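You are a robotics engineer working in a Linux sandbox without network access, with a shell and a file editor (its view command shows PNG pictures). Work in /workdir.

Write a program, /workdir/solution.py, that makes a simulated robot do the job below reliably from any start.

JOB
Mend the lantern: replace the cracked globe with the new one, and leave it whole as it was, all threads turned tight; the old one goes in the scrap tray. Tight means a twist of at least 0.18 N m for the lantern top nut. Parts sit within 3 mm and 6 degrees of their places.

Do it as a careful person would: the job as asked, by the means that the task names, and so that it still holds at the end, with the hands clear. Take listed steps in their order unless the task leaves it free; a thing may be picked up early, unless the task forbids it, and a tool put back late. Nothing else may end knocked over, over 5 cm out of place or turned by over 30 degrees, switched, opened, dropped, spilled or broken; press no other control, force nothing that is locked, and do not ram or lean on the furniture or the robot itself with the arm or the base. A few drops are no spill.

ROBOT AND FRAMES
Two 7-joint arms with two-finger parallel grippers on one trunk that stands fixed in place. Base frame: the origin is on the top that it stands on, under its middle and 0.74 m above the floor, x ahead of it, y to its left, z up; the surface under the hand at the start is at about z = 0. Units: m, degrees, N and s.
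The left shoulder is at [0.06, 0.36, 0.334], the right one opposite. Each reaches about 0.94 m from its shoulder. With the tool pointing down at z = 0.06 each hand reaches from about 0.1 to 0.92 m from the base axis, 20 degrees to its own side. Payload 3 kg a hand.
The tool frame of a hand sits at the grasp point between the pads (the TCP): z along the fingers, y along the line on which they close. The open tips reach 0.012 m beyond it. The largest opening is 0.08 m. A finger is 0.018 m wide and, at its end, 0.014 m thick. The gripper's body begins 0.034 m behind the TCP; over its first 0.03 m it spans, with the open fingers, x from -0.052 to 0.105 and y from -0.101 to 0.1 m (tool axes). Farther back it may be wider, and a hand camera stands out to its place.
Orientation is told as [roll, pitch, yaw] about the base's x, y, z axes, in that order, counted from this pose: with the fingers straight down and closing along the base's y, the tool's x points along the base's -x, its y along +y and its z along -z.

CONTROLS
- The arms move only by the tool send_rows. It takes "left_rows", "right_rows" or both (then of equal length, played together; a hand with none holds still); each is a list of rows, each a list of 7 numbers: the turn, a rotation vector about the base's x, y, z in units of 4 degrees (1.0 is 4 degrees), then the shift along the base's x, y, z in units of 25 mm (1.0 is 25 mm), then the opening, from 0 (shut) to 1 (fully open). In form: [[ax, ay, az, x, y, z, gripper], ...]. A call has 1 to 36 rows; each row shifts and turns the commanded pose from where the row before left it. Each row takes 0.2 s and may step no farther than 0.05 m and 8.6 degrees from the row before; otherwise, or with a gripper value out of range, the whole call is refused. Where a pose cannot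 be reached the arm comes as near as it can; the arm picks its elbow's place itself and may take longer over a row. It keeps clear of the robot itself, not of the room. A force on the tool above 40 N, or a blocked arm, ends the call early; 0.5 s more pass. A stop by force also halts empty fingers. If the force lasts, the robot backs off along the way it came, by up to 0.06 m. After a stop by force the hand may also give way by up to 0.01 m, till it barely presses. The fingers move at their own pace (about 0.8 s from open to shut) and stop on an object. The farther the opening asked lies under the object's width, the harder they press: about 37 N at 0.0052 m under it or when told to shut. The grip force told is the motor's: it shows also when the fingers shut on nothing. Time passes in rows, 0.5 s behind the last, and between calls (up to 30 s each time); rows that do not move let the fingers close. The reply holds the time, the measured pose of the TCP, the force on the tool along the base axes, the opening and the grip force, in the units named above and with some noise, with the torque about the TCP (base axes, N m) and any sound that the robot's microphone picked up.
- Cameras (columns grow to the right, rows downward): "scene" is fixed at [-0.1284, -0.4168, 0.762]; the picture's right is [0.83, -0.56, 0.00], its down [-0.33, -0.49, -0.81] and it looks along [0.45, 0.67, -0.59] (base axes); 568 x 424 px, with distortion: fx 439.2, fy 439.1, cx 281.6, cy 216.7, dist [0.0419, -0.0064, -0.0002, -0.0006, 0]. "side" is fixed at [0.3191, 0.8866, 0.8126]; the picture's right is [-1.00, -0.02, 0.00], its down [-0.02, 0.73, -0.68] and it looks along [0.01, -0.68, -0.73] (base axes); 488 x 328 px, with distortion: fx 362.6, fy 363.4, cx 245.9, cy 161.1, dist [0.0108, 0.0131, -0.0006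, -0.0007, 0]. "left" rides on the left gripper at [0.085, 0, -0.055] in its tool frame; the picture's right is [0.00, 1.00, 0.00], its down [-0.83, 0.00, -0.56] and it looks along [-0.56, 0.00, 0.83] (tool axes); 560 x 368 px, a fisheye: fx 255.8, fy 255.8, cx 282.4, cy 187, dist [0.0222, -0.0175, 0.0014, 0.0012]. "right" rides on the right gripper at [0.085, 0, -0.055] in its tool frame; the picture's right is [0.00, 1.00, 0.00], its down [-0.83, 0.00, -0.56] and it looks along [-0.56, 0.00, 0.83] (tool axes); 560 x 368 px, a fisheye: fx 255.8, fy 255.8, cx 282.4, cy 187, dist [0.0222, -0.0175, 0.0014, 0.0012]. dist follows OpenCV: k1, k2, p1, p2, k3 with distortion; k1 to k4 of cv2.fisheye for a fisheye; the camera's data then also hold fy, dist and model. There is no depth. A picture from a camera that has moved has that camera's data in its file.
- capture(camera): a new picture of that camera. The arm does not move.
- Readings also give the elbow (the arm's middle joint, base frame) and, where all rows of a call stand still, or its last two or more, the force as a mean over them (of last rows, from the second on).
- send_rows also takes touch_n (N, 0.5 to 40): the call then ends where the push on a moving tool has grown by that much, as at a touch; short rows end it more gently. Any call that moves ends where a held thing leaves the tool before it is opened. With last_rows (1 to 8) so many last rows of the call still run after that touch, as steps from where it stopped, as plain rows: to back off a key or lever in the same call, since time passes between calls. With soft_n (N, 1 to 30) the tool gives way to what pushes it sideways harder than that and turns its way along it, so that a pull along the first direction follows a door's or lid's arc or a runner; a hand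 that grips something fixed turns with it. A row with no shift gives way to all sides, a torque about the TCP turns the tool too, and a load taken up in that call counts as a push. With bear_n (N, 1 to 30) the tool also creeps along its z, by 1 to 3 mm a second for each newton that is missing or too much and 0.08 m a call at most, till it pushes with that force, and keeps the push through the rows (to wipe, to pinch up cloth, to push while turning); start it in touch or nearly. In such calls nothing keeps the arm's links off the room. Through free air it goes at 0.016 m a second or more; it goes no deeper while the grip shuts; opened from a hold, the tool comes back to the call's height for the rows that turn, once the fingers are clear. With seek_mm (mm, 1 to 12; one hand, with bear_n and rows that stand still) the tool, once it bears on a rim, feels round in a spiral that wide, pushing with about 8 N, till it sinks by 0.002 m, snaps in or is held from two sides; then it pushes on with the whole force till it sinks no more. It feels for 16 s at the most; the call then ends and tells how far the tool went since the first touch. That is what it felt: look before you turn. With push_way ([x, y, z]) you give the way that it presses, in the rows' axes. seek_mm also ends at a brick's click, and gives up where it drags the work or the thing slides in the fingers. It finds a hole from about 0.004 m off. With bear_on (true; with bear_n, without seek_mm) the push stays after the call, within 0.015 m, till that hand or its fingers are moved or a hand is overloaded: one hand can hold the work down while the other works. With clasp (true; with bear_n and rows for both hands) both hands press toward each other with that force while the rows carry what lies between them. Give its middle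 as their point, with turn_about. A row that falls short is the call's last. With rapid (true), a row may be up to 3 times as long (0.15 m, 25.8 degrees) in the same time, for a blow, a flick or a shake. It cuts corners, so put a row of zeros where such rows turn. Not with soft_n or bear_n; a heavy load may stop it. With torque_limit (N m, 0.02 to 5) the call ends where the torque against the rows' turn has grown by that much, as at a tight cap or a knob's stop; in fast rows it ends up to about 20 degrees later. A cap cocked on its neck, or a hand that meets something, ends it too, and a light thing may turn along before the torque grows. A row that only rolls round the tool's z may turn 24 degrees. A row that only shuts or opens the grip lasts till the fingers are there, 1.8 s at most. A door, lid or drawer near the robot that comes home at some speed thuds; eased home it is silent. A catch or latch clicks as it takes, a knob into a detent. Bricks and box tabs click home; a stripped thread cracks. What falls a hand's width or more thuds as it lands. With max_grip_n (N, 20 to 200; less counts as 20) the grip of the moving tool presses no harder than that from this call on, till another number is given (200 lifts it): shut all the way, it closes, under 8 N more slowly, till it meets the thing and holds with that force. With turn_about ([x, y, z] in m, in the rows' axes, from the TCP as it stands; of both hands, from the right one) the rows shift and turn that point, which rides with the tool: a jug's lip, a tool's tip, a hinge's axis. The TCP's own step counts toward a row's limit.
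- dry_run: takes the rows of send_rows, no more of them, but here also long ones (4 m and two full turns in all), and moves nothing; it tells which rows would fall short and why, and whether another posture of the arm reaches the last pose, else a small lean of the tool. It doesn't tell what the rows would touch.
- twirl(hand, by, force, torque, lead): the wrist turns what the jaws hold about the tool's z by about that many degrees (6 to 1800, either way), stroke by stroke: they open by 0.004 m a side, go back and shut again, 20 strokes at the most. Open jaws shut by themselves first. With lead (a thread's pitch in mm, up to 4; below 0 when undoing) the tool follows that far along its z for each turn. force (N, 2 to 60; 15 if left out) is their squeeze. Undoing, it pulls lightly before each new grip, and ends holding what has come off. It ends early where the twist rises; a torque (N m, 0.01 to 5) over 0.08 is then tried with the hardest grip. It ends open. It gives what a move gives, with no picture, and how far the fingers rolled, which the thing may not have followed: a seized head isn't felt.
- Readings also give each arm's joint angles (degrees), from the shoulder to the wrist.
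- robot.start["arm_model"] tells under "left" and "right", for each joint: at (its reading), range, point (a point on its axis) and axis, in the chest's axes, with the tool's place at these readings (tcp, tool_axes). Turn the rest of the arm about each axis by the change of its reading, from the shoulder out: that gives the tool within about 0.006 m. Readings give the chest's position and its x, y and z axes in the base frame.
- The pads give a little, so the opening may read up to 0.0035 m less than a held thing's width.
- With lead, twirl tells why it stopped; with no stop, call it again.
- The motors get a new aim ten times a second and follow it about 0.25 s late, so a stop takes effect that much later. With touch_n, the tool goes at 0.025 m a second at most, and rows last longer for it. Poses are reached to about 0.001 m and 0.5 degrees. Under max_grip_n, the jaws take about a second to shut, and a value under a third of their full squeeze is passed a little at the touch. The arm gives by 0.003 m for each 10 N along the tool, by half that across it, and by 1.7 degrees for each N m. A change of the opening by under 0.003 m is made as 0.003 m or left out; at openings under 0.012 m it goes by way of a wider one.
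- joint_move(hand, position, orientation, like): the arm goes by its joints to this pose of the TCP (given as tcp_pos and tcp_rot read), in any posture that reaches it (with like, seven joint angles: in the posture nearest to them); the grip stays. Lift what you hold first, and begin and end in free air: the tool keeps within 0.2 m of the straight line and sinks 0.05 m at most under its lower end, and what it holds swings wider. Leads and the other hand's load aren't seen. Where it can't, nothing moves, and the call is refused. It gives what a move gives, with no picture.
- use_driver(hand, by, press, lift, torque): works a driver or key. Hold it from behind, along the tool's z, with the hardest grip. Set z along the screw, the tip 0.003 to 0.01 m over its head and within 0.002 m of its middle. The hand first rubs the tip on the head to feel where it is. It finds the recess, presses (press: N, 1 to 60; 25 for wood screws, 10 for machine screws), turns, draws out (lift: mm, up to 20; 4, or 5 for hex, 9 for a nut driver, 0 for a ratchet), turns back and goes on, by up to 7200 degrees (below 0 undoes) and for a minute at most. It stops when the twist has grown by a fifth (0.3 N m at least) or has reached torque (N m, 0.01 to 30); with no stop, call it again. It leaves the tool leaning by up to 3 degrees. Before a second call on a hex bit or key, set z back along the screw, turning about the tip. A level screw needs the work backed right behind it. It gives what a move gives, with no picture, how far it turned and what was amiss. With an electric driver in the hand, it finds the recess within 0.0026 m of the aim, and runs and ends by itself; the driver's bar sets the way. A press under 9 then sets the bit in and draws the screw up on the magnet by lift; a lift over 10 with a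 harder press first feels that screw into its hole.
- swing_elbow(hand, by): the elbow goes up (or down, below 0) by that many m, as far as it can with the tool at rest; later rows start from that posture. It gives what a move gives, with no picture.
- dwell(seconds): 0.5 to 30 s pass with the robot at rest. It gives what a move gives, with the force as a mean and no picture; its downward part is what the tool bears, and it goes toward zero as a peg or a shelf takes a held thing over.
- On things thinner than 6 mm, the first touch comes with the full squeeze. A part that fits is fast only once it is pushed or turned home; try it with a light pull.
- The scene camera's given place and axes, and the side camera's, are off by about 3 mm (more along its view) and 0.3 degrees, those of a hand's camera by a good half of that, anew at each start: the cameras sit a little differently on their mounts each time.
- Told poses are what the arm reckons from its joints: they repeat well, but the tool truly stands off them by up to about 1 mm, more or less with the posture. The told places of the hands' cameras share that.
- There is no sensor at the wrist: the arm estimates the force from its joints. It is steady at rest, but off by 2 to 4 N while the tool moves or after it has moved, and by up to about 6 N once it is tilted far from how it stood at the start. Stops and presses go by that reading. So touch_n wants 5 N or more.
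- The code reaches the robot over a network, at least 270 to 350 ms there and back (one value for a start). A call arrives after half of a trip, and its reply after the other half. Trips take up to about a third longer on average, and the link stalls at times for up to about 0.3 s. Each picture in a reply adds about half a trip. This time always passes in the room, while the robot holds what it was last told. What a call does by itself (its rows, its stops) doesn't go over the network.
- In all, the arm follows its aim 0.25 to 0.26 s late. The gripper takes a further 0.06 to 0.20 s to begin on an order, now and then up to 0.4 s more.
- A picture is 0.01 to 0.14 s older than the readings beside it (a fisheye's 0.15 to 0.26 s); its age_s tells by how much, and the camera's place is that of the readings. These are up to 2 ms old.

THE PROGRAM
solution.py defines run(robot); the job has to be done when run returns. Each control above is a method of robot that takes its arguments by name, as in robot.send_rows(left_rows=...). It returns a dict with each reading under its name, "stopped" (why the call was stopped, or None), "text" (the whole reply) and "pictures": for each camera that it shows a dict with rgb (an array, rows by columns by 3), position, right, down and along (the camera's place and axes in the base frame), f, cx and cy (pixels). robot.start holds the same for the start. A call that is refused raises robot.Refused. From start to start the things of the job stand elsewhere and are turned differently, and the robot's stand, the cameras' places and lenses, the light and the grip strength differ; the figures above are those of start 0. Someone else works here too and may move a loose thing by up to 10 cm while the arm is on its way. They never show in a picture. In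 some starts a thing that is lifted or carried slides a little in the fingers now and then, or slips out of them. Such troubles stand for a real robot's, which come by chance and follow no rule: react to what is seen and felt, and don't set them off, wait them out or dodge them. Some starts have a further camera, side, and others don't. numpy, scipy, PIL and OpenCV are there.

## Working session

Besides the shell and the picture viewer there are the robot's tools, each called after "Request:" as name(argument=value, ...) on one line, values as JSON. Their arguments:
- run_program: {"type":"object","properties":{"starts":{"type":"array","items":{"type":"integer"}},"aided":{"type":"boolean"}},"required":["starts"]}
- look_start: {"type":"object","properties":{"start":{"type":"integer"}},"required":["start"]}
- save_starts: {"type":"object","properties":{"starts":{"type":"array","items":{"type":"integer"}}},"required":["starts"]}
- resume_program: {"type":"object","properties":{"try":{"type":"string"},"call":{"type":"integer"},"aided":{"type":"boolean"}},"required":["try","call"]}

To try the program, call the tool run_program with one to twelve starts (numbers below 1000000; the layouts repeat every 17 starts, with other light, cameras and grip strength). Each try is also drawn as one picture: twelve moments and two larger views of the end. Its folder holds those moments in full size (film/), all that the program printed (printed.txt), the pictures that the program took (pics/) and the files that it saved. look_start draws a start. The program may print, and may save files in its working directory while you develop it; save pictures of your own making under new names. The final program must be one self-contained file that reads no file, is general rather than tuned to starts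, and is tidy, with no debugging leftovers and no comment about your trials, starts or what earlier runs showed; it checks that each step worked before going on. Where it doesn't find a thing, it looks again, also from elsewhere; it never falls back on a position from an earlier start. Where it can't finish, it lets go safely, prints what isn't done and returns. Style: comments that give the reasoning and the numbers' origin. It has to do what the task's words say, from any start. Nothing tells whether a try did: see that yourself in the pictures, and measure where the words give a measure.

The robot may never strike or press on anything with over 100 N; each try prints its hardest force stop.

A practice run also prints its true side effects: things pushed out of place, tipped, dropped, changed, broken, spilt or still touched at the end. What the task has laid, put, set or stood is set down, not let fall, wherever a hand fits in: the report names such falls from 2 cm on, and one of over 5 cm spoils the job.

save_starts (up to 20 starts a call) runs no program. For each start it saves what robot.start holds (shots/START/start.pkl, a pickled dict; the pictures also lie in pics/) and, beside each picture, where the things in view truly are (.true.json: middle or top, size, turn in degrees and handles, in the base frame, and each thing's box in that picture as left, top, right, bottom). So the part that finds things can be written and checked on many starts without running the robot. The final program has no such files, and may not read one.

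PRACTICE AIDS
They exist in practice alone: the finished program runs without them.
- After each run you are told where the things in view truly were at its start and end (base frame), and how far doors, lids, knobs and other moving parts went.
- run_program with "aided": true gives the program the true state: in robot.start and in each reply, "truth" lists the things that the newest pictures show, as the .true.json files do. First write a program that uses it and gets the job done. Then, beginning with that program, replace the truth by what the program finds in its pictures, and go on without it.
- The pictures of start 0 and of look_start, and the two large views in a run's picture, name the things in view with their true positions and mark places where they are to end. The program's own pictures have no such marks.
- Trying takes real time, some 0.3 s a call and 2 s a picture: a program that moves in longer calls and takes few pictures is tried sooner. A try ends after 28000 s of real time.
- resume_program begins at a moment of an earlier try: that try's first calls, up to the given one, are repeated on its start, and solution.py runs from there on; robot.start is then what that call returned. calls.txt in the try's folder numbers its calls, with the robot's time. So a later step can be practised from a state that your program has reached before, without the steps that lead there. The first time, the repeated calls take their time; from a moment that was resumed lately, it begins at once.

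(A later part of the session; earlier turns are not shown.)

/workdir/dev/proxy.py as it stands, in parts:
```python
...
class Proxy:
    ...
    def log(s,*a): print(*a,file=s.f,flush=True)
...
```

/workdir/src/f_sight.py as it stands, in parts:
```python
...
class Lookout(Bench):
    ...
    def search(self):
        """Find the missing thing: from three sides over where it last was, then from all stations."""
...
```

```bash
cd /workdir && for f in proxy.py trace.py e13.py t10.py short.py use.py data.py t6.py t9.py; do echo "#### $f"; cat dev/$f; done
```

```text
#### proxy.py
# ---- development only: records calls, pictures and truth ----
import pickle as _pk, time as _time
class Proxy:
    def __init__(s,r):
        s._r=r; s.start=r.start; s.Refused=r.Refused; s.truth={}; s.n=0; s.last=dict(r.start); s.f=open('log.txt','w'); s.tag=''; s._note(r.start); s.fresh={}
    def _note(s,rep):
        s.last.update({k:v for k,v in rep.items() if k.startswith(('left_','right_')) or k=='t'})
        s.fresh={th['name']:th for th in (rep.get('truth') or []) if 'centre' in th}
        s.truth.update(s.fresh)
    def log(s,*a): print(*a,file=s.f,flush=True)
    def __getattr__(s,name):
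        def f(**k):
            s.n+=1
            try: rep=getattr(s._r,name)(**k)
            except Exception as e: s.log(s.n,name,'EXC',repr(e)); raise
            s._note(rep); l=s.last
            h=k.get('hand') or k.get('camera') or ('left' if 'left_rows' in k else 'right')
            opts={a:b for a,b in k.items() if not a.endswith('_rows') and a not in('hand','like','position','orientation')}
            extra=' | '.join(x for x in rep['text'].split('\n') if not x.startswith(('left_','right_','chest','t:')) and 'joints allow' not in x and 'stops so far' not in x)
            if name=='capture':
                _pk.dump(dict(pic=rep['pictures'][h],state={a:b for a,b in l.items() if a not in('pictures','arm_model','truth')},truth=dict(s.truth),fresh=s.fresh),open(f'v{s.n:04d}.pkl','wb'))
                s.log(s.n,'capture',h,{n.split()[-1] if 'globe' not in n else n[:3]:(*[round(x*1e3) for x in t['centre']],int(t['yaw']),t['tilt']) for n,t in s.fresh.items() if n not in('leaflet','potted parsley')})
            elif name=='dry_run': s.log(s.n,'dry',extra[:200])
            else: s.log(s.n,f"t{l['t']}",name,h[0],len(k.get(h+'_rows',[])),opts or '',l[h+'_tcp_pos'],l[h+'_tcp_rot'],'F',l[h+'_force'],'Mz',l[h+'_moment'][2],'w',l[h+'_grip_width'],l[h+'_grip_force'],'q',[round(x) for x in l[h+'_joint angles']],extra[:260])
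            return rep
        return f
np.set_printoptions(precision=2,suppress=True,linewidth=200)
#### trace.py
_fit=fit; _R=[None]
def fit(views,bodies,slack,*a,**k):
    f=_fit(views,bodies,slack,*a,**k); nm={id(v):n for n,v in globals().items() if isinstance(v,Shape)}
    if _R[0]: _R[0].log('   fit',[nm.get(id(b.shape)) for b in bodies],'dof',int(np.count_nonzero(slack)),'share %.2f'%f.share,f.count,'at',f.body.foot*1e3,'d',(f.body.foot-bodies[0].foot)*1e3,'tilt',np.degrees(f.body.axis[:2]),'sd',f.spread[:3]*1e3)
    if _R[0]: _F.append(dict(views=[getattr(v,'n',None) for v in views],shapes=[nm.get(id(b.shape)) for b in f.bodies],poses=[(b.foot,b.axis) for b in f.bodies],slack=list(slack),share=f.share,mount=views[0].mount.error.copy(),others=[(nm.get(id(b.shape)),b.foot,b.axis) for b in k.get('others',())]))
    return f
_F=[]
_look=Arm.look
def _lk(s):
    v=_look(s); v.n=_R[0].n; return v
Arm.look=_lk
import traceback as _tb
def traced(robot,body):
    r=Proxy(robot); _R[0]=r
    try: body(r)
    except Exception as e: r.log(_tb.format_exc()); print('EXC',repr(e)[:300])
    _pk.dump(_F,open('fits.pkl','wb'))
#### e13.py
def run(robot):
    def body(r):
        j=Lookout(r); j.survey(); r.log({n:(b.foot*1e3,b.axis) for n,b in j.things.items()}); j.calibrate(); r.log('mount',j.arm.mount.error*1e3)
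        a=j.arm; ign=['base',*j.stack]
        def yaw(): T=r.truth; return 'nut %d hood %d base %d'%(T['lantern top nut']['yaw'],T['lantern hood']['yaw'],T['gas lantern base']['yaw'])
        def mz(): return r.last['right_moment'][2]
        def grip(z,tw):
            a.asked=0.04; ax=tool_axes(a.bearing(j.lantern)+tw); j.go(j.lantern+(z+0.04)*UP,ax); j.sight_lantern(j.look()); j.move(j.lantern+(z+0.04)*UP); j.move(j.lantern+z*UP,step=0.005,touch_n=8)
        def steps(tag,d,n):
            for i in range(n):
                a.roll(d); r.log('MZ',tag,'%.2f'%mz(),'hand %.1f z %.4f Fz %.0f'%(r.last['right_tcp_rot'][2],a.tcp[2],r.last['right_force'][2]),yaw())
        grip(0.2035,0)
        steps('free+',6,12); steps('free-',-6,12); steps('free+',6,12); steps('free-',-6,12); 
        for i in range(6): steps('dither',0.7,1); steps('dither',-0.7,1)
        a.grip(0,200); a.press(25); steps('undo',6,25); a.press(0)
        for z in (0.2055,0.2035,0.202):
            a.grip(0.04); grip(z,150); a.grip(0); a.press(25); steps('tight%.4f'%z,-6,40); a.press(0); a.grip(0.04); j.look(); r.log('END',yaw())
            grip(0.2025,0); a.grip(0); a.press(25); steps('undo',6,22); a.press(0)
    traced(robot,body)
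#### t10.py
import re,sys,numpy as np
import matplotlib; matplotlib.use('Agg')
import matplotlib.pyplot as P
runs=sys.argv[1:]; fig,A=P.subplots(4,len(runs),figsize=(6.2*len(runs),11),sharex='col',squeeze=False)
for k,run in enumerate(runs):
    L=open(f'/workdir/runs/{run}/log.txt').read().split('\n'); R=[]; tags=[]
    for a,l in zip(L,L[1:]):
        m=re.match(r'MZ (\S+) (\S+) hand (\S+) z (\S+) Fz (\S+) nut (\S+) hood (\S+) base (\S+)',l)
        if m and m[1][:4] not in('free','dith'):
            w=float(re.search(r' w (\S+)',a)[1]); F=eval(re.search(r' F (\[.*?\])',a)[1]); R.append([*map(float,m.groups()[1:]),w,np.hypot(F[0],F[1])]); tags.append(m[1])
    R=np.array(R); rel=(R[:,4]-R[:,6]+60)%360-60; base=np.degrees(np.unwrap(np.radians(R[:,6]))); 
    A[0,k].plot(R[:,0],'.-'); A[0,k].set_title(run+' Mz'); A[1,k].plot(R[:,7]*1e3,'.-'); A[1,k].set_title('width')
    A[2,k].plot(rel,label='nut-base'); A[2,k].plot(base-base[0],label='base'); A[2,k].legend(); A[3,k].plot(R[:,3],label='Fz'); A[3,k].plot(R[:,8],label='Fxy'); A[3,k].plot((R[:,2]-.2)*1e3,label='z-200'); A[3,k].legend()
    for a in A[:,k]:
        a.grid()
        for i in range(1,len(tags)):
            if tags[i]!=tags[i-1]: a.axvline(i-.5,color='k')
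P.tight_layout(); P.savefig('/workdir/dev/a.png',dpi=95)
#### short.py
import sys,re
L=open(f'/workdir/runs/{sys.argv[1]}/log.txt').read().split('\n'); pat=sys.argv[2] if len(sys.argv)>2 else '.'
lo=int(sys.argv[3]) if len(sys.argv)>3 else 0; hi=int(sys.argv[4]) if len(sys.argv)>4 else 10**9; n=0
import os
keep=os.environ.get('T','base|nut')
for l in L:
    if l[:1].isdigit(): n=int(l.split()[0])
    if not lo<=n<=hi or not re.search(pat,l): continue
    if ' capture ' in l: l=l.split()[0]+'   '+' '.join(re.findall(r"'(?:%s)': \(.*?\)"%keep,l)).replace("'",'')
    l=re.sub(r"; the commanded pose.*| \(right hand\)|send_rows r|'| sd \[.*|tilt \[0\. 0\.\]",'',l)
    if not os.environ.get('Q'): l=re.sub(r" q \[.*?\]",'',l)
    print(re.sub(r'\s+',' ',l)[:200])
#### use.py
import glob,pickle,os
_src=''.join(open(f).read()+'\n\n' for f in sorted(glob.glob('/workdir/src/[a-y]_*.py')))
exec(compile(_src,'src','exec'),globals())
np.set_printoptions(precision=2,suppress=True,linewidth=200)
def rpy2R(rpy): return Rotation.from_euler('xyz',rpy,degrees=True).as_matrix()@FINGERS_DOWN
def ldv(f,mount=None,h='right'):
    d=pickle.load(open(f,'rb')); s=d['state']
    hand=(np.array(s[h+'_tcp_pos']),rpy2R(s[h+'_tcp_rot']),s[h+'_grip_width']) if h+'_tcp_pos' in s else None
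    v=View(d['pic'],mount,hand); v.truth=d['truth']; return v
def overlay(v,bodies,others=(),sc=3,pad=12,reach=2,size=None):
    px=[];fo=[]
    for b in bodies:
        p,w,k=outline_points(v,b,[*bodies,*others])
        if len(p): px.append(v.project(p)); f,a,c=find_edges(v,p,w,k,reach); fo.append((np.linalg.norm(f-px[-1],axis=1)<0.8)&(c>6))
    if not px: return cv2.resize(v.rgb[:,:,::-1].astype(np.uint8),(size or 400,size or 400))
    px=np.concatenate(px); ok=np.concatenate(fo); lo=np.maximum(px.min(0)-pad,0).astype(int); hi=(px.max(0)+pad).astype(int)
    im=v.rgb[lo[1]:hi[1],lo[0]:hi[0],::-1].astype(np.uint8)
    if size: sc=size/max(im.shape[:2])
    im=cv2.resize(im,None,fx=sc,fy=sc,interpolation=cv2.INTER_CUBIC)
    for p,o in zip(px,ok): cv2.circle(im,tuple(np.round(((p-lo+0.5)*sc-0.5)*16).astype(int)),20,(0,255,0) if o else (0,0,255),-1,cv2.LINE_AA,4)
    return im
def tile(ims,cols,out='/workdir/dev/a.png'):
    H=max(i.shape[0] for i in ims); W=max(i.shape[1] for i in ims)
    ims=[cv2.copyMakeBorder(i,0,H-i.shape[0],0,W-i.shape[1],0) for i in ims]
    while len(ims)%cols: ims.append(ims[0]*0)
    cv2.imwrite(out,np.vstack([np.hstack(ims[i:i+cols]) for i in range(0,len(ims),cols)]))
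class FakeRobot:
    def __init__(s,start): s.start=start
def replay(run,start,upto=10**9,side='right'):
    """A Job with the room carved from a run's pictures."""
    st=pickle.load(open(f'/workdir/shots/{start%17}/start.pkl','rb')); j=Job(FakeRobot(st))
    for p in st['pictures'].values():
        if p.get('model')!='fisheye': j.room.carve(View(p))
    for f in sorted(glob.glob(f'/workdir/runs/{run}/v*.pkl')):
        if int(f[-8:-4])>upto: break
        d=pickle.load(open(f,'rb')); s=d['state']; h=min(('left','right'),key=lambda h:np.linalg.norm(np.array(s[h+'_tcp_pos'])-d['pic']['position']))
        j.room.carve(ldv(f,None,h)); j.arm.readings.update(s)
    j.arm.aim=j.arm.pose
    for n,k,sh in(('base','gas lantern base',BASE),('new globe','new globe',NEW_GLOBE),('tray','scrap tray',TRAY)):
        t=d['truth'][k]; j.things[n]=Body(sh,np.array(t['centre'])*[1,1,0]); j.room.forget(j.things[n].foot,sh.radius+0.025)
    return j
def show_room(j):
    j.room.gap(np.zeros((1,3))); H=((j.room.gaps<0)*j.room.points[...,2]).max(2)
    return cv2.resize(cv2.applyColorMap((H/0.28*255).astype(np.uint8)[::-1,::-1],cv2.COLORMAP_JET),None,fx=5,fy=5,interpolation=0)
#### data.py
exec(open('/workdir/dev/use.py').read())
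NAMES={'NUT':'lantern top nut','HOOD':'lantern hood','RING':'vent ring','NEW_GLOBE':'new globe','OLD_GLOBE':'cracked globe','BASE':'gas lantern base'}
def cases(shape,runs=None,most=400):
    """(view, body at true pose, others, gripped) for views in which the shape was fitted"""
    out=[]
    for run in runs or sorted(glob.glob('/workdir/runs/012_*')):
        F=pickle.load(open(run+'/fits.pkl','rb')); done=set()
        for f in F:
            if len(f['views'])!=1 or f['shapes'][0]!=shape or f['views'][0] in done: continue
            n=f['views'][0]; done.add(n); m=Mount(); m.error=f['mount']; v=ldv(run+'/v%04d.pkl'%n,m); v.tag=run[-7:]+':%d'%n
            B={}
            for k,nm in NAMES.items():
                t=v.truth.get(nm)
                if t is None: continue
                sh=globals()[k]; c=np.array(t['centre']); foot=c-sh.height/2*UP
                seats=[0,0.004]+[p.seat for p in PARTS.values() if p.shape is sh]
                z=min(seats,key=lambda s:abs(s-foot[2])); rest=abs(z-foot[2])<0.0008 and t['tilt']==0
                if rest: foot[2]=z
                B[k]=Body(sh,foot); B[k].rest=rest
            if shape in B: out.append((v,B[shape],[b for k,b in B.items() if k!=shape]))
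            v.rgb=v.rgb.astype(np.uint8)
    return out[:most]
#### t6.py
exec(open('/workdir/dev/use.py').read())
import sys
run='/workdir/runs/'+sys.argv[1]
F=pickle.load(open(run+'/fits.pkl','rb'))
ims=[]; last=None
for f in F:
    if len(f['views'])!=1 or f['shapes'][0] not in sys.argv[2].split(','): continue
    if (f['views'],f['shapes'][0])==last: continue
    last=(f['views'],f['shapes'][0])
    m=Mount(); m.error=f['mount']; v=ldv(run+'/v%04d.pkl'%f['views'][0],m)
    B=[Body(globals()[n],*p) for n,p in zip(f['shapes'],f['poses'])]; O=[Body(globals()[n],a,b) for n,a,b in f['others']]
    im=overlay(v,B,O,size=440,pad=int(sys.argv[3]) if len(sys.argv)>3 else 12); cv2.putText(im,'%d %s %.2f'%(f['views'][0],f['shapes'][0],f['share']),(4,16),0,0.55,(255,255,255),1); ims.append(im)
tile(ims[:12],4)
#### t9.py
exec(open('/workdir/dev/data.py').read())
# resting fits from displaced starts with the new shapes
rng=np.random.default_rng(0)
SH=[0*UP]+[5*MM*level(h) for h in(0,90,180,270)]
for shape in('BASE','NUT','HOOD','RING','NEW_GLOBE','OLD_GLOBE'):
    C=[c for c in cases(shape) if c[1].rest]; R=[]
    for v,b,o in C:
        u=v.rgb; v.rgb=u.astype(np.float32); B=[b]
        if shape=='BASE':
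            on=[x for x in o if x.shape in(RING,HOOD) and x.rest and x.foot[2]>.1]; B+=on; o=[x for x in o if x not in on]
        d=rng.uniform(0,6)*MM*level(rng.uniform(0,360))
        f=best_fit([v],[x.shifted(d) for x in B],[.01,.01,.0006,0,0,0],SH,others=o,reaches=(12,6,3,2))
        d=rng.uniform(30,80)*MM*level(rng.uniform(0,360))
        g=best_fit([v],[x.shifted(d) for x in B],[.01,.01,.0006,0,0,0],SH,others=o,reaches=(12,6,3,2))
        e=(f.body.foot-b.foot)*1e3; far=np.linalg.norm(g.body.foot-b.foot)>.004
        R.append([*e,f.share,g.share*far]); v.rgb=u
        if np.hypot(*e[:2])>2.6 or f.share<.55 or g.share*far>.35: print('  ',v.tag,e,'%.2f %d wrong %.2f %d'%(f.share,f.count,g.share*far,g.count))
    R=np.array(R); print(shape,len(R),'mean',R.mean(0),'sd',R.std(0))
```

```bash
cd /workdir && cat > dev/t10.py <<'EOF'
import re,sys,numpy as np
for run in sys.argv[1:]:
    L=open(f'/workdir/runs/{run}/log.txt').read().split('\n'); R={}; order=[]; last=None
    for a,l in zip(L,L[1:]):
        m=re.match(r'MZ (\S+) (\S+) hand (\S+) z (\S+) Fz (\S+) nut (\S+) hood (\S+) base (\S+)',l)
        if m and m[1][:4] not in('free','dith'):
            w=re.search(r' w (\S+) (\S+)',a); F=eval(re.search(r' F (\[.*?\])',a)[1])
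            if m[1]!=last: order.append((m[1],[])); last=m[1]
            order[-1][1].append([*map(float,m.groups()[1:]),float(w[1]),float(w[2]),np.hypot(F[0],F[1])])
    print('=====',run)
    for tag,R in order:
        R=np.array(R); rel=(R[:,4]-R[:,6]+180)%360-180; base=np.degrees(np.unwrap(np.radians(R[:,6])))
        f=lambda x,p='%4d':''.join(p%v for v in x)
        print('--',tag,'z',R[0,2],R[-1,2],'grip',R[0,8])
        print('Mz ',f(R[:,0]*100)); print('w  ',f((R[:,7]*1e4-200))); print('rel',f(rel)); print('bas',f(base-base[0])); print('Fz ',f(R[:,3])); print('Fxy',f(R[:,9]))
EOF
python3 dev/t10.py 018_start3 018_start5 018_start14
```

```text
===== 018_start3
-- undo z 0.201 0.1999 grip 32.4
Mz    -8  -9 -15   0 -34 -28 -18 -15  -3  -5  -5  -5   1 -11   9  -2  11  -5 -14   4  12  -5   0 -11 -11
w     52  52  48  43  43  43  43  43  43  43  43  43  43  43  43  43  43  43  43  43  43  43  43  43  43
rel    0   0   0   0   2   8  14  20  26  32  38  44  50  56  62  68  74  80  87  92  98 104 110 116 122
bas    0   0   0   0   0   0   0   0   0   0   0   0   0   0   0   0   0   0   0   0   0   0   0   0   0
Fz    14  12  10  10  12  11  12  12  12  11  12  11  11  12  13  12  10  12  12  12  11  13  14  13  15
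Fxy    8   7   5   3   4   4   4   1   8   5   6   6   7   6   5   6   7   8   6   6   9   7   8   7   9
-- tight0.2055 z 0.2053 0.2056 grip 32.0
Mz    -7  -9   3   6   3  -3   0  -1   1   4  13  13  -1   3   3  16   6  28  24  22  30  38  33   9  11   8  28  37  21  24  11   1  25  47  51  34  20  -1  22  42
w     40  40  40  40  40  40  40  40  40  40  40  40  40  40  40  40  40  40  40  40  40  46  48  48  46  43  40  46  48  48  46  43  40  43  48  48  48  43  40  40
rel  116 110 105  98  93  86  81  75  69  63  57  51  44  39  33  27  21  16  11   6   1   0   0   0   0   0   0  -1   0   0   0   0   0   0   0   0   0   0   0   0
bas    0   0   0   0   0   0   0   0   0   0   0   0   0   0   0   0   0   0   0   0   0   0   0   0   0   0   0   0   0   0   0   0   0  -1  -2  -2  -2  -2  -2  -4
Fz    18  17  16  15  16  17  17  17  18  16  16  18  16  16  14  15  14  14  14  14  14  13  14  16  15  14  13  12  14  14  13  11  13  15  17  14  13  15  15  16
Fxy    7   7   5   5   6   7   6   6   7   6   8   4   4   2   4   3   4   5   4   3   4   3   5   6   4   3   2   2   3   3   1   0   1   2   4   5   4   6   8   8
-- undo z 0.2005 0.1998 grip 31.8
Mz    -3 -10   3 -38 -26  -9 -18 -11   0   1 -19  10   3  -3   5  -1  -8 -13  -8  -7  -7   7
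w     52  48  43  43  43  43  43  43  43  43  43  43  43  43  43  43  43  43  43  43  43  43
rel    0   0   0   2   7  13  19  25  30  37  43  49  55  61  67  73  79  85  91  97 103 109
bas    0   0   0   0   0   0   1   1   1   1   1   1   1   1   1   1   1   1   1   1   1   1
Fz    16  15  10  12  12  14  12  10  11  10  11  11  12  11  12  12  10  13  13  12  13  11
Fxy    4   5   5   3   4   2   2   3   2   2   1   3   2   0   1   2   0   1   3   0   2   3
-- tight0.2035 z 0.2022 0.1994 grip 32.2
Mz     7  -7   6   4   6  -3   5  -5  -4 -10  -6   7   0   7  12  26  13  12  20  30  24  38  25  40  20  15  16   0  40  48  40  23  18  16   9  39  49  50  22  16
w     52  52  52  52  52  52  52  52  52  52  52  52  52  52  52  52  46  43  43  43  43  43  43  48  52  52  48  43  43  43  48  52  52  48  43  43  43  48  52  52
rel  103  97  91  85  79  73  67  61  55  49  43  37  31  26  21  20  20  19  14   9   4   0   0   0  -1   0   0   0   0  -1  -1  -1   0   0   0   0   0   0   0   0
bas    0   0   0   0   0   0   0   0   0   0   0   0   0   0   0   0   0   0   0   0  -1  -2  -6  -6  -6  -7  -7  -7  -8 -12 -12 -12 -13 -13 -13 -14 -19 -19 -19 -22
Fz    19  17  16  16  16  15  17  13  13  14  16  15  15  15  13  12  10  10  12  11   9   8   9   9  11  10   8   9  11  10  11   9   9  10   8  11  11  10  11  10
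Fxy    6   8   9   7   5   3   2   3   4   4   3   4   3   2   3   3   2   5   3   3   6   4   5   4   2   2   1   1   4   2   3   2   3   4   2   4   5   3   7   8
-- undo z 0.201 0.1998 grip 32.1
Mz   -30 -33 -19 -14   0  10 -25 -28 -19 -18 -12 -10  -7  -2   1   1  -8  -1  -4 -17  -9   1
w     43  48  52  52  48  43  43  43  43  43  43  43  43  43  43  43  43  43  43  43  43  43
rel    1   1   0   0   0   0   3   8  13  18  24  31  37  43  49  55  61  67  73  79  84  90
bas    0   0   1   1   1   1   1   2   2   3   3   3   3   3   3   3   3   3   3   3   4   4
Fz    16  13  13  10  10  13  12  10  10  11  10  11  11  13  14  14  13  15  16  16  14  16
Fxy    8   3   0   2   2   1   4   2   3   6   4   5   3   7   7   8   8  10   8   9   7   8
-- tight0.2020 z 0.2022 0.1998 grip 32.1
Mz   -13  -8  -4 -13  -2  11   1  13   1   9   3  10   6   4  11  14  26  13  40  44  26  28  11   1   3  26  31  30  24  19  18   6  42  38  38  49  15   4  -1  14
w     52  52  52  52  52  52  52  52  52  52  52  52  52  46  43  43  43  43  43  43  48  52  52  48  43  43  43  48  52  52  48  43  43  46  48  52  52  48  43  43
rel   86  80  74  68  62  56  50  44  38  32  27  22  21  21  20  15  10   6   1   0   0   0   0   0   0   0   0   0   0   0   0   0  -1   0   0   0   0   0   0   0
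bas    0   0   0   0   0   0   0   0   0   0   0   0   0   0   0  -1  -1  -2  -2  -6  -6  -6  -6  -6  -6  -9 -12 -12 -12 -12 -12 -12 -13 -16 -16 -17 -17 -17 -17 -22
Fz    16  17  16  14  15  15  15  14  13  13  14  15  11  12  12   9  10   9  10   9   8   9   9   9   7   7   8   7   8  10   8  10   9   8   8   9   8  10  11  11
Fxy    7   7   8   8   6   5   7   4   6   8   7   8   6   5   9   8   6   6   5   3   2   2   1   1   4   2   2   1   1   2   2   1   4   4   6   5   3   8   6   7
-- undo z 0.2001 0.1999 grip 32.0
Mz    -4  -8 -28 -26 -14 -25  -9   2  -3   2 -13 -14 -10 -15  -6   1  -1   3   5 -11   0   0
w     52  46  43  43  43  43  43  43  43  43  43  43  43  43  43  43  43  43  43  43  43  43
rel    0   0   0   5  10  16  22  28  34  41  47  53  59  65  71  77  83  89  95 101 107 113
bas    0   0   0   0   0   0   0   0   0   0   0   0   0   0   0   0   0   0   0   0   0   0
Fz    16  12  14  13  14  13  12  13  13  12  14  12  14  12  13  14  13  12  13  13  14  12
Fxy    8   5   4   4   2   3   4   3   6   2   2   3   5   6   3   8   7   3   3   3   3   3
===== 018_start5
-- undo z 0.2037 0.2034 grip 39.1
Mz    -4 -12 -45 -41 -21 -17  -6  -1  -8 -13  -7 -17 -12 -11 -16 -15 -19 -20  -9 -16 -15 -11 -10  -8 -12
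w     47  43  43  43  43  43  43  43  43  43  43  43  43  43  43  43  43  43  43  43  43  43  43  43  43
rel    0   0   2   8  14  20  26  32  38  44  50  57  63  69  75  81  87  93  99 105 111 117 123 129 134
bas    0   0   0   0   0   0   0   0   0   0   0   0   0   0   0   0   0   0   0   0   0   0   0   0   1
Fz    12  14  13  12  12  13  13  12  12  13  14  14  12  13  14  13  14  13  13  13  12  13  13  13  15
Fxy    3   2   2   4   3   3   5   3   4   4   6   6   7   6   6   6   7   6   7   6   6   7   7   6   8
-- tight0.2055 z 0.2062 0.2007 grip 39.5
Mz    -4  -8  -8  -5  -6  -7  -9  -4 -12 -10 -13 -14 -14  -6  -5 -18 -14 -20   6  11  17  22  15  20  18  31  24  14  10  12  43  47  37  31  12  -2  20  19  10  39
w     43  43  43  43  43  43  43  43  43  43  43  43  43  43  43  43  43  39  39  39  43  43  43  43  43  47  51  51  47  43  43  47  51  51  51  43  43  43  43  43
rel  129 123 117 111 105  99  93  87  81  75  69  64  58  52  46  40  34  29  23  20  15  10   6   1   0   0   0   0   0   0   0   0   0   0  -1   0   0  -1   0   0
bas    0   0   0   0   0   0   0   0   0   0   0  -1  -1  -1  -1  -1  -1  -1  -1  -4  -4  -4  -5  -6 -10 -10 -10 -10 -10 -10 -12 -12 -12 -12 -13 -13 -15 -18 -24 -29
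Fz    16  15  14  14  13  13  13  13  15  15  15  14  16  14  14  15  14  14  15  14  11  11  11  11  11   9  10  10   8   8   8   6   8   7   5   4   4   5   6   6
Fxy    7   6   6   7   5   7   7   6   8   7   6   7   7   8   7   6   6   8   6   7   4   4   4   3   2   1   0   2   2   2   0   1   0   2   0   2   1   0   2   3
-- undo z 0.202 0.2012 grip 38.9
Mz   -21 -19  -8 -42 -43 -39 -20 -12  -6  -6   0  -8  -8 -10 -11 -11 -11  -8   1  -1  -9  -2
w     51  51  43  43  43  43  43  43  43  43  43  43  43  43  43  43  43  43  43  43  43  43
rel    0   0   0   1   7  13  19  25  31  37  43  49  55  61  67  73  79  85  91  97 103 109
bas    0   0   0   0   0   0   0   0   0   0   0   0   0   0   0   0   0   0   0   0   0   0
Fz    14  13  12  11  11  11  12  11  10  11  10  13  12  11  10  13  13  12  14  16  15  14
Fxy    4   4   3   0   2   1   2   2   0   3   1   5   6   6   5   5   5   7   7   9   7   8
-- tight0.2035 z 0.2053 0.2006 grip 39.0
Mz   -10 -10 -11  -5 -10 -18 -17 -13  -9  -7 -15 -19  -9  -7 -10 -13  -1  -6 -15   9  14  25   3  30  26  20  11  -8  28  19  16  13   6 -12  -4   0  18  13  18  12
w     51  51  51  51  51  51  51  51  51  51  51  51  51  51  51  51  51  47  43  43  43  43  43  47  51  51  51  43  43  43  43  43  43  43  43  43  43  43  43  43
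rel  104  98  92  86  80  74  68  62  56  50  44  38  32  26  21  18  15  15  15  12   8   3   0   0   0   0   0   0   0   0   0   0   0   0   0   0   0   0   0   0
bas    0   0   0   0   0   0   0   0   0   0   0   0   0   0   0  -3  -3  -3  -3  -3  -3  -3  -7  -7  -7  -7  -7  -7  -8 -13 -19 -25 -31 -36 -42 -48 -54 -60 -66 -72
Fz    14  16  15  14  14  15  14  14  14  14  14  13  15  14  14  12  11  11  11   9   9  10   7   9   8   7   7   7   5   6   6   6   6   7   7   6   6   8   7   8
Fxy    6   6   6   8   5   7   6   7   6   6   5   7   7   6   7   3   4   3   6   4   2   4   1   1   1   3   2   3   1   2   1   0   0   4   1   2   0   3   0   1
-- undo z 0.2022 0.2014 grip 38.4
Mz   -22  -8   4 -50 -43 -42 -28 -25 -18  -6 -10 -11 -12 -10 -25 -23 -12 -20 -21 -14 -16   0
w     51  51  43  43  43  43  43  43  43  43  43  43  43  43  43  43  43  43  43  43  43  43
rel    0   0   0   1   6  12  18  24  30  36  42  48  54  60  66  72  79  85  91  97 102 108
bas    0   0   0   0   0   0   0   0   0   0   0   0   0   0   0   0   0   0   0   0   1   1
Fz    13  12  13  12  10  11  11  11  11  12  10  11  11  11  12  12  12  13  13  14  13  13
Fxy    3   2   1   2   2   3   3   2   4   6   6   6   7   7   7   7   7   8   7   7   8   6
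-- tight0.2020 z 0.2035 0.2007 grip 39.1
Mz    -4  -6 -12 -11 -14 -16 -14 -18 -18 -15  -7  -1  -7   1  -1 -14  -8 -17   8  25  28  32  27  36  20   3  -5 -15  39  39  34  20   2   5  24  43  40  28  22  10
w     51  51  51  51  51  51  51  51  51  51  51  51  51  51  51  51  51  43  43  43  43  43  43  47  51  51  51  43  43  43  43  43  43  43  43  43  47  51  51  51
rel  102  97  91  85  79  73  67  61  55  49  43  37  31  25  21  19  18  18  17  12   7   1   0   0   0   0   0   0   0  -1   0   0   0   0   0   0  -1   0   0   0
bas    0   0   0   0   0   0   0   0   0   0   0   0   0   0  -1  -2  -3  -3  -4  -4  -4  -4  -8  -8  -8  -8  -8  -8  -8 -13 -19 -25 -31 -37 -42 -48 -50 -51 -51 -51
Fz    16  15  15  15  16  16  14  15  15  15  14  14  16  14  14  14  12  11  11  10  11  10  10   9   9   8  10   9   9   9  10  10   7   8   9   9   8  10  10   9
Fxy    7   7   6   8   7   8   6   7   6   7   7   6   6   7   8   7   3   2   4   4   4   2   2   1   1   3   3   2   1   1   2   3   4   1   1   2   2   0   1   1
-- undo z 0.2028 0.2025 grip 38.5
Mz    -2 -42 -38 -30 -34 -22 -19 -17 -16  -6 -12  -7  -4 -14 -18 -12 -18 -25 -18 -23 -17 -13
w     43  43  43  43  43  43  43  43  43  43  43  43  43  43  43  43  43  43  43  43  43  43
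rel    0   1   7  13  19  25  31  38  44  50  56  62  68  74  80  85  91  97 103 109 115 121
bas    0   0   0   0   0   0   0   0   0   0   0   0   0   0   0   1   1   1   1   1   1   1
Fz    13  12  11  13  12  12  11  13  11  13  14  14  13  14  14  13  13  12  13  12  14  12
Fxy    4   2   3   2   3   1   1   2   3   3   6   6   6   7   7   7   7   6   6   7   6   6
===== 018_start14
-- undo z 0.2026 0.2016 grip 42.6
Mz   -33 -30 -39 -27 -30 -14 -33 -48 -26 -26  -5 -13  -8  -2  -5 -12 -10 -15 -17 -19 -20 -26 -17 -23 -27
w     44  46  48  51  48  44  42  42  42  42  42  42  42  42  42  42  42  42  42  42  42  42  42  42  42
rel    3   6   8   8   8   8   8  11  17  23  29  35  40  46  52  58  64  70  76  82  88  93  99 105 112
bas    0   0   0   0   0   0   0   2   2   2   2   2   3   3   3   3   3   3   3   3   4   4   4   4   4
Fz    16  15  11  10  13  11  11  11  12  14  13  12  13  15  13  14  13  12  12  12  16  14  14  16  14
Fxy    5   4   1   5   3   3   5   4   4   7   9   7   8   8   7   8   8   7   8   8   9   8   8   7   7
-- tight0.2055 z 0.2064 0.2063 grip 42.9
Mz    -2  -6 -12 -11 -21 -18 -17 -18 -12   5  -9  -9   1   2   7  -5 -15  22  15  38  44  20   6  -1 -19 -36  -9  19  22   4  -2   6   4  12  48  55  47  28  -2  18
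w     37  37  37  37  37  37  37  37  37  37  37  37  37  37  37  37  37  37  37  39  39  44  46  48  46  39  37  39  46  48  46  44  39  37  39  44  46  46  39  35
rel  108 102  96  91  85  79  73  67  61  55  49  43  37  31  25  21  17  16  10   5   0   0   0   0   0   0   0   0  -1  -1  -1   0   0   0   0   0   0   0   0   0
bas    0   0   0  -1  -1  -1  -1  -1  -1  -1  -1  -1  -1  -1  -1  -2  -5  -9  -9  -9  -9  -9  -9  -9 -10 -10 -12 -14 -14 -14 -14 -15 -15 -18 -20 -20 -23 -26 -26 -26
Fz    21  21  20  21  21  21  21  22  20  20  19  20  21  22  20  19  20  17  17  18  16  17  19  18  17  18  15  14  17  17  16  15  16  15  16  18  17  17  15  16
Fxy   10   8   8   8   9   9   8   9   8   9   8   7   8  10  10   9   7   4   4   5   5   5   8   9   5   6   5   4   3   3   5   8   8   6   2   3   2   2   6   7
-- undo z 0.2008 0.2013 grip 42.4
Mz     8 -36 -43 -40 -40 -22 -17 -14 -15 -15 -21 -19 -18 -20 -20 -14 -28 -23 -14 -20 -22 -15
w     44  42  42  42  42  42  42  42  42  42  42  42  42  42  42  42  42  42  42  42  42  42
rel    0   0   4  10  15  22  28  34  40  46  52  58  64  70  77  82  88  95 101 107 113 119
bas    0   0   0   0   1   1   1   1   1   1   1   1   1   1   1   1   1   1   1   1   1   1
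Fz    17  13  13  14  13  12  13  14  15  16  16  15  15  15  15  15  18  17  16  18  18  20
Fxy    5   3   6   5   4   3   6   7   7   7   7   7   6   6   8   9   8   9   9   8   9   9
-- tight0.2035 z 0.2041 0.1998 grip 43.0
Mz   -10  -3 -13 -14 -15 -20 -27 -15   0  -2  -7 -19 -19 -16 -17 -17 -10   1   0   7  12  15  28  26   4 -11  23  12  -2  -9 -24  22  -7  10   6  14  15  33  28  25
w     51  51  51  51  51  51  51  51  51  51  51  51  51  51  51  51  46  42  42  42  42  42  42  42  42  42  46  51  51  48  42  42  42  42  42  42  42  42  42  42
rel  114 108 102  96  89  83  78  73  67  61  54  48  42  37  32  28  28  28  25  23  18  12   7   1   0   0   0   0   0   0   0   0   0   0   0  -1   0   0   0   0
bas    0   0   0   0   1   1   0   0   0   0   1   1   1   0   0   0   0   0  -2  -6  -6  -6  -6  -6 -10 -16 -16 -16 -16 -16 -16 -17 -22 -28 -33 -39 -45 -51 -57 -63
Fz    21  18  17  18  18  17  16  18  16  16  16  17  19  17  15  14  12   9   8   7   7   8   5   6   6   4   5   5   5   5   7   6   6   8   6   8   7   9   7   8
Fxy    8   8   7   6   6   8   7   8   9   8   9   7   8   7   7   8   6   7   5   0   1   0   1   2   2   1   2   2   2   1   3   2   1   3   0   0   1   3   2   3
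-- undo z 0.2014 0.2014 grip 42.5
Mz   -39 -25 -22 -67 -60 -55 -46 -32 -19 -12 -28 -15 -17 -15  -8 -18 -17 -19 -30 -16 -15  -7
w     51  48  42  42  42  42  42  42  42  42  42  42  42  42  42  42  42  42  42  42  42  42
rel    0   0   0   2   7  12  16  23  29  35  41  47  53  59  65  71  77  83  89  95 101 108
bas    0   0   0   1   1   2   3   3   3   3   3   3   3   3   3   3   3   3   3   3   3   3
Fz    14  11   9  10  11  11  13  12  11  13  12  14  14  15  16  14  15  15  15  15  16  15
Fxy    3   2   4   4   5   5   4   4   7   6   8   9   9   9   8   8   7   9   8   9   8   7
-- tight0.2020 z 0.2024 0.2 grip 42.6
Mz   -15 -14 -21 -11 -16  -3  -1  -9   4   4   5   2   4   2   1  -7  -2   8  -7   7  22  35  33  36  24   8   0  -2 -10   0  18   9  16  17  17   8 -15  -7  13  13
w     51  51  51  51  51  51  51  48  48  48  48  48  48  48  51  51  51  48  44  42  42  42  42  42  48  51  51  48  44  39  42  42  46  46  48  31-200-200-200-200
rel   98  92  86  79  74  68  62  56  50  44  38  32  26  23  18  15  15  15  15  15  11   6   1   0   0  -1   0   0   0   0   0   0   0   0   0   0   0   0   0   0
bas    0   0   0   0  -1  -1  -1  -1  -1  -1  -1  -1  -1  -4  -4  -5  -6  -6  -6  -9  -9  -9 -10 -13 -13 -13 -16 -16 -16 -17 -20 -25 -26 -29 -30 -31 -42 -42 -42 -42
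Fz    17  17  19  17  17  18  14  16  16  15  16  14  12  12  14  14  11  14  14  10  10  11  12   9  11   9   9   9  10  10  10  11  10  10   8   9   0   1   1   0
Fxy    9   7   8   7   7   9   6   5   6   6   7   6   7   7   6   4   5   6   6   2   2   3   2   1   3   3   1   4   5   5   2   0   2   4   3   6   2   1   2   2
```

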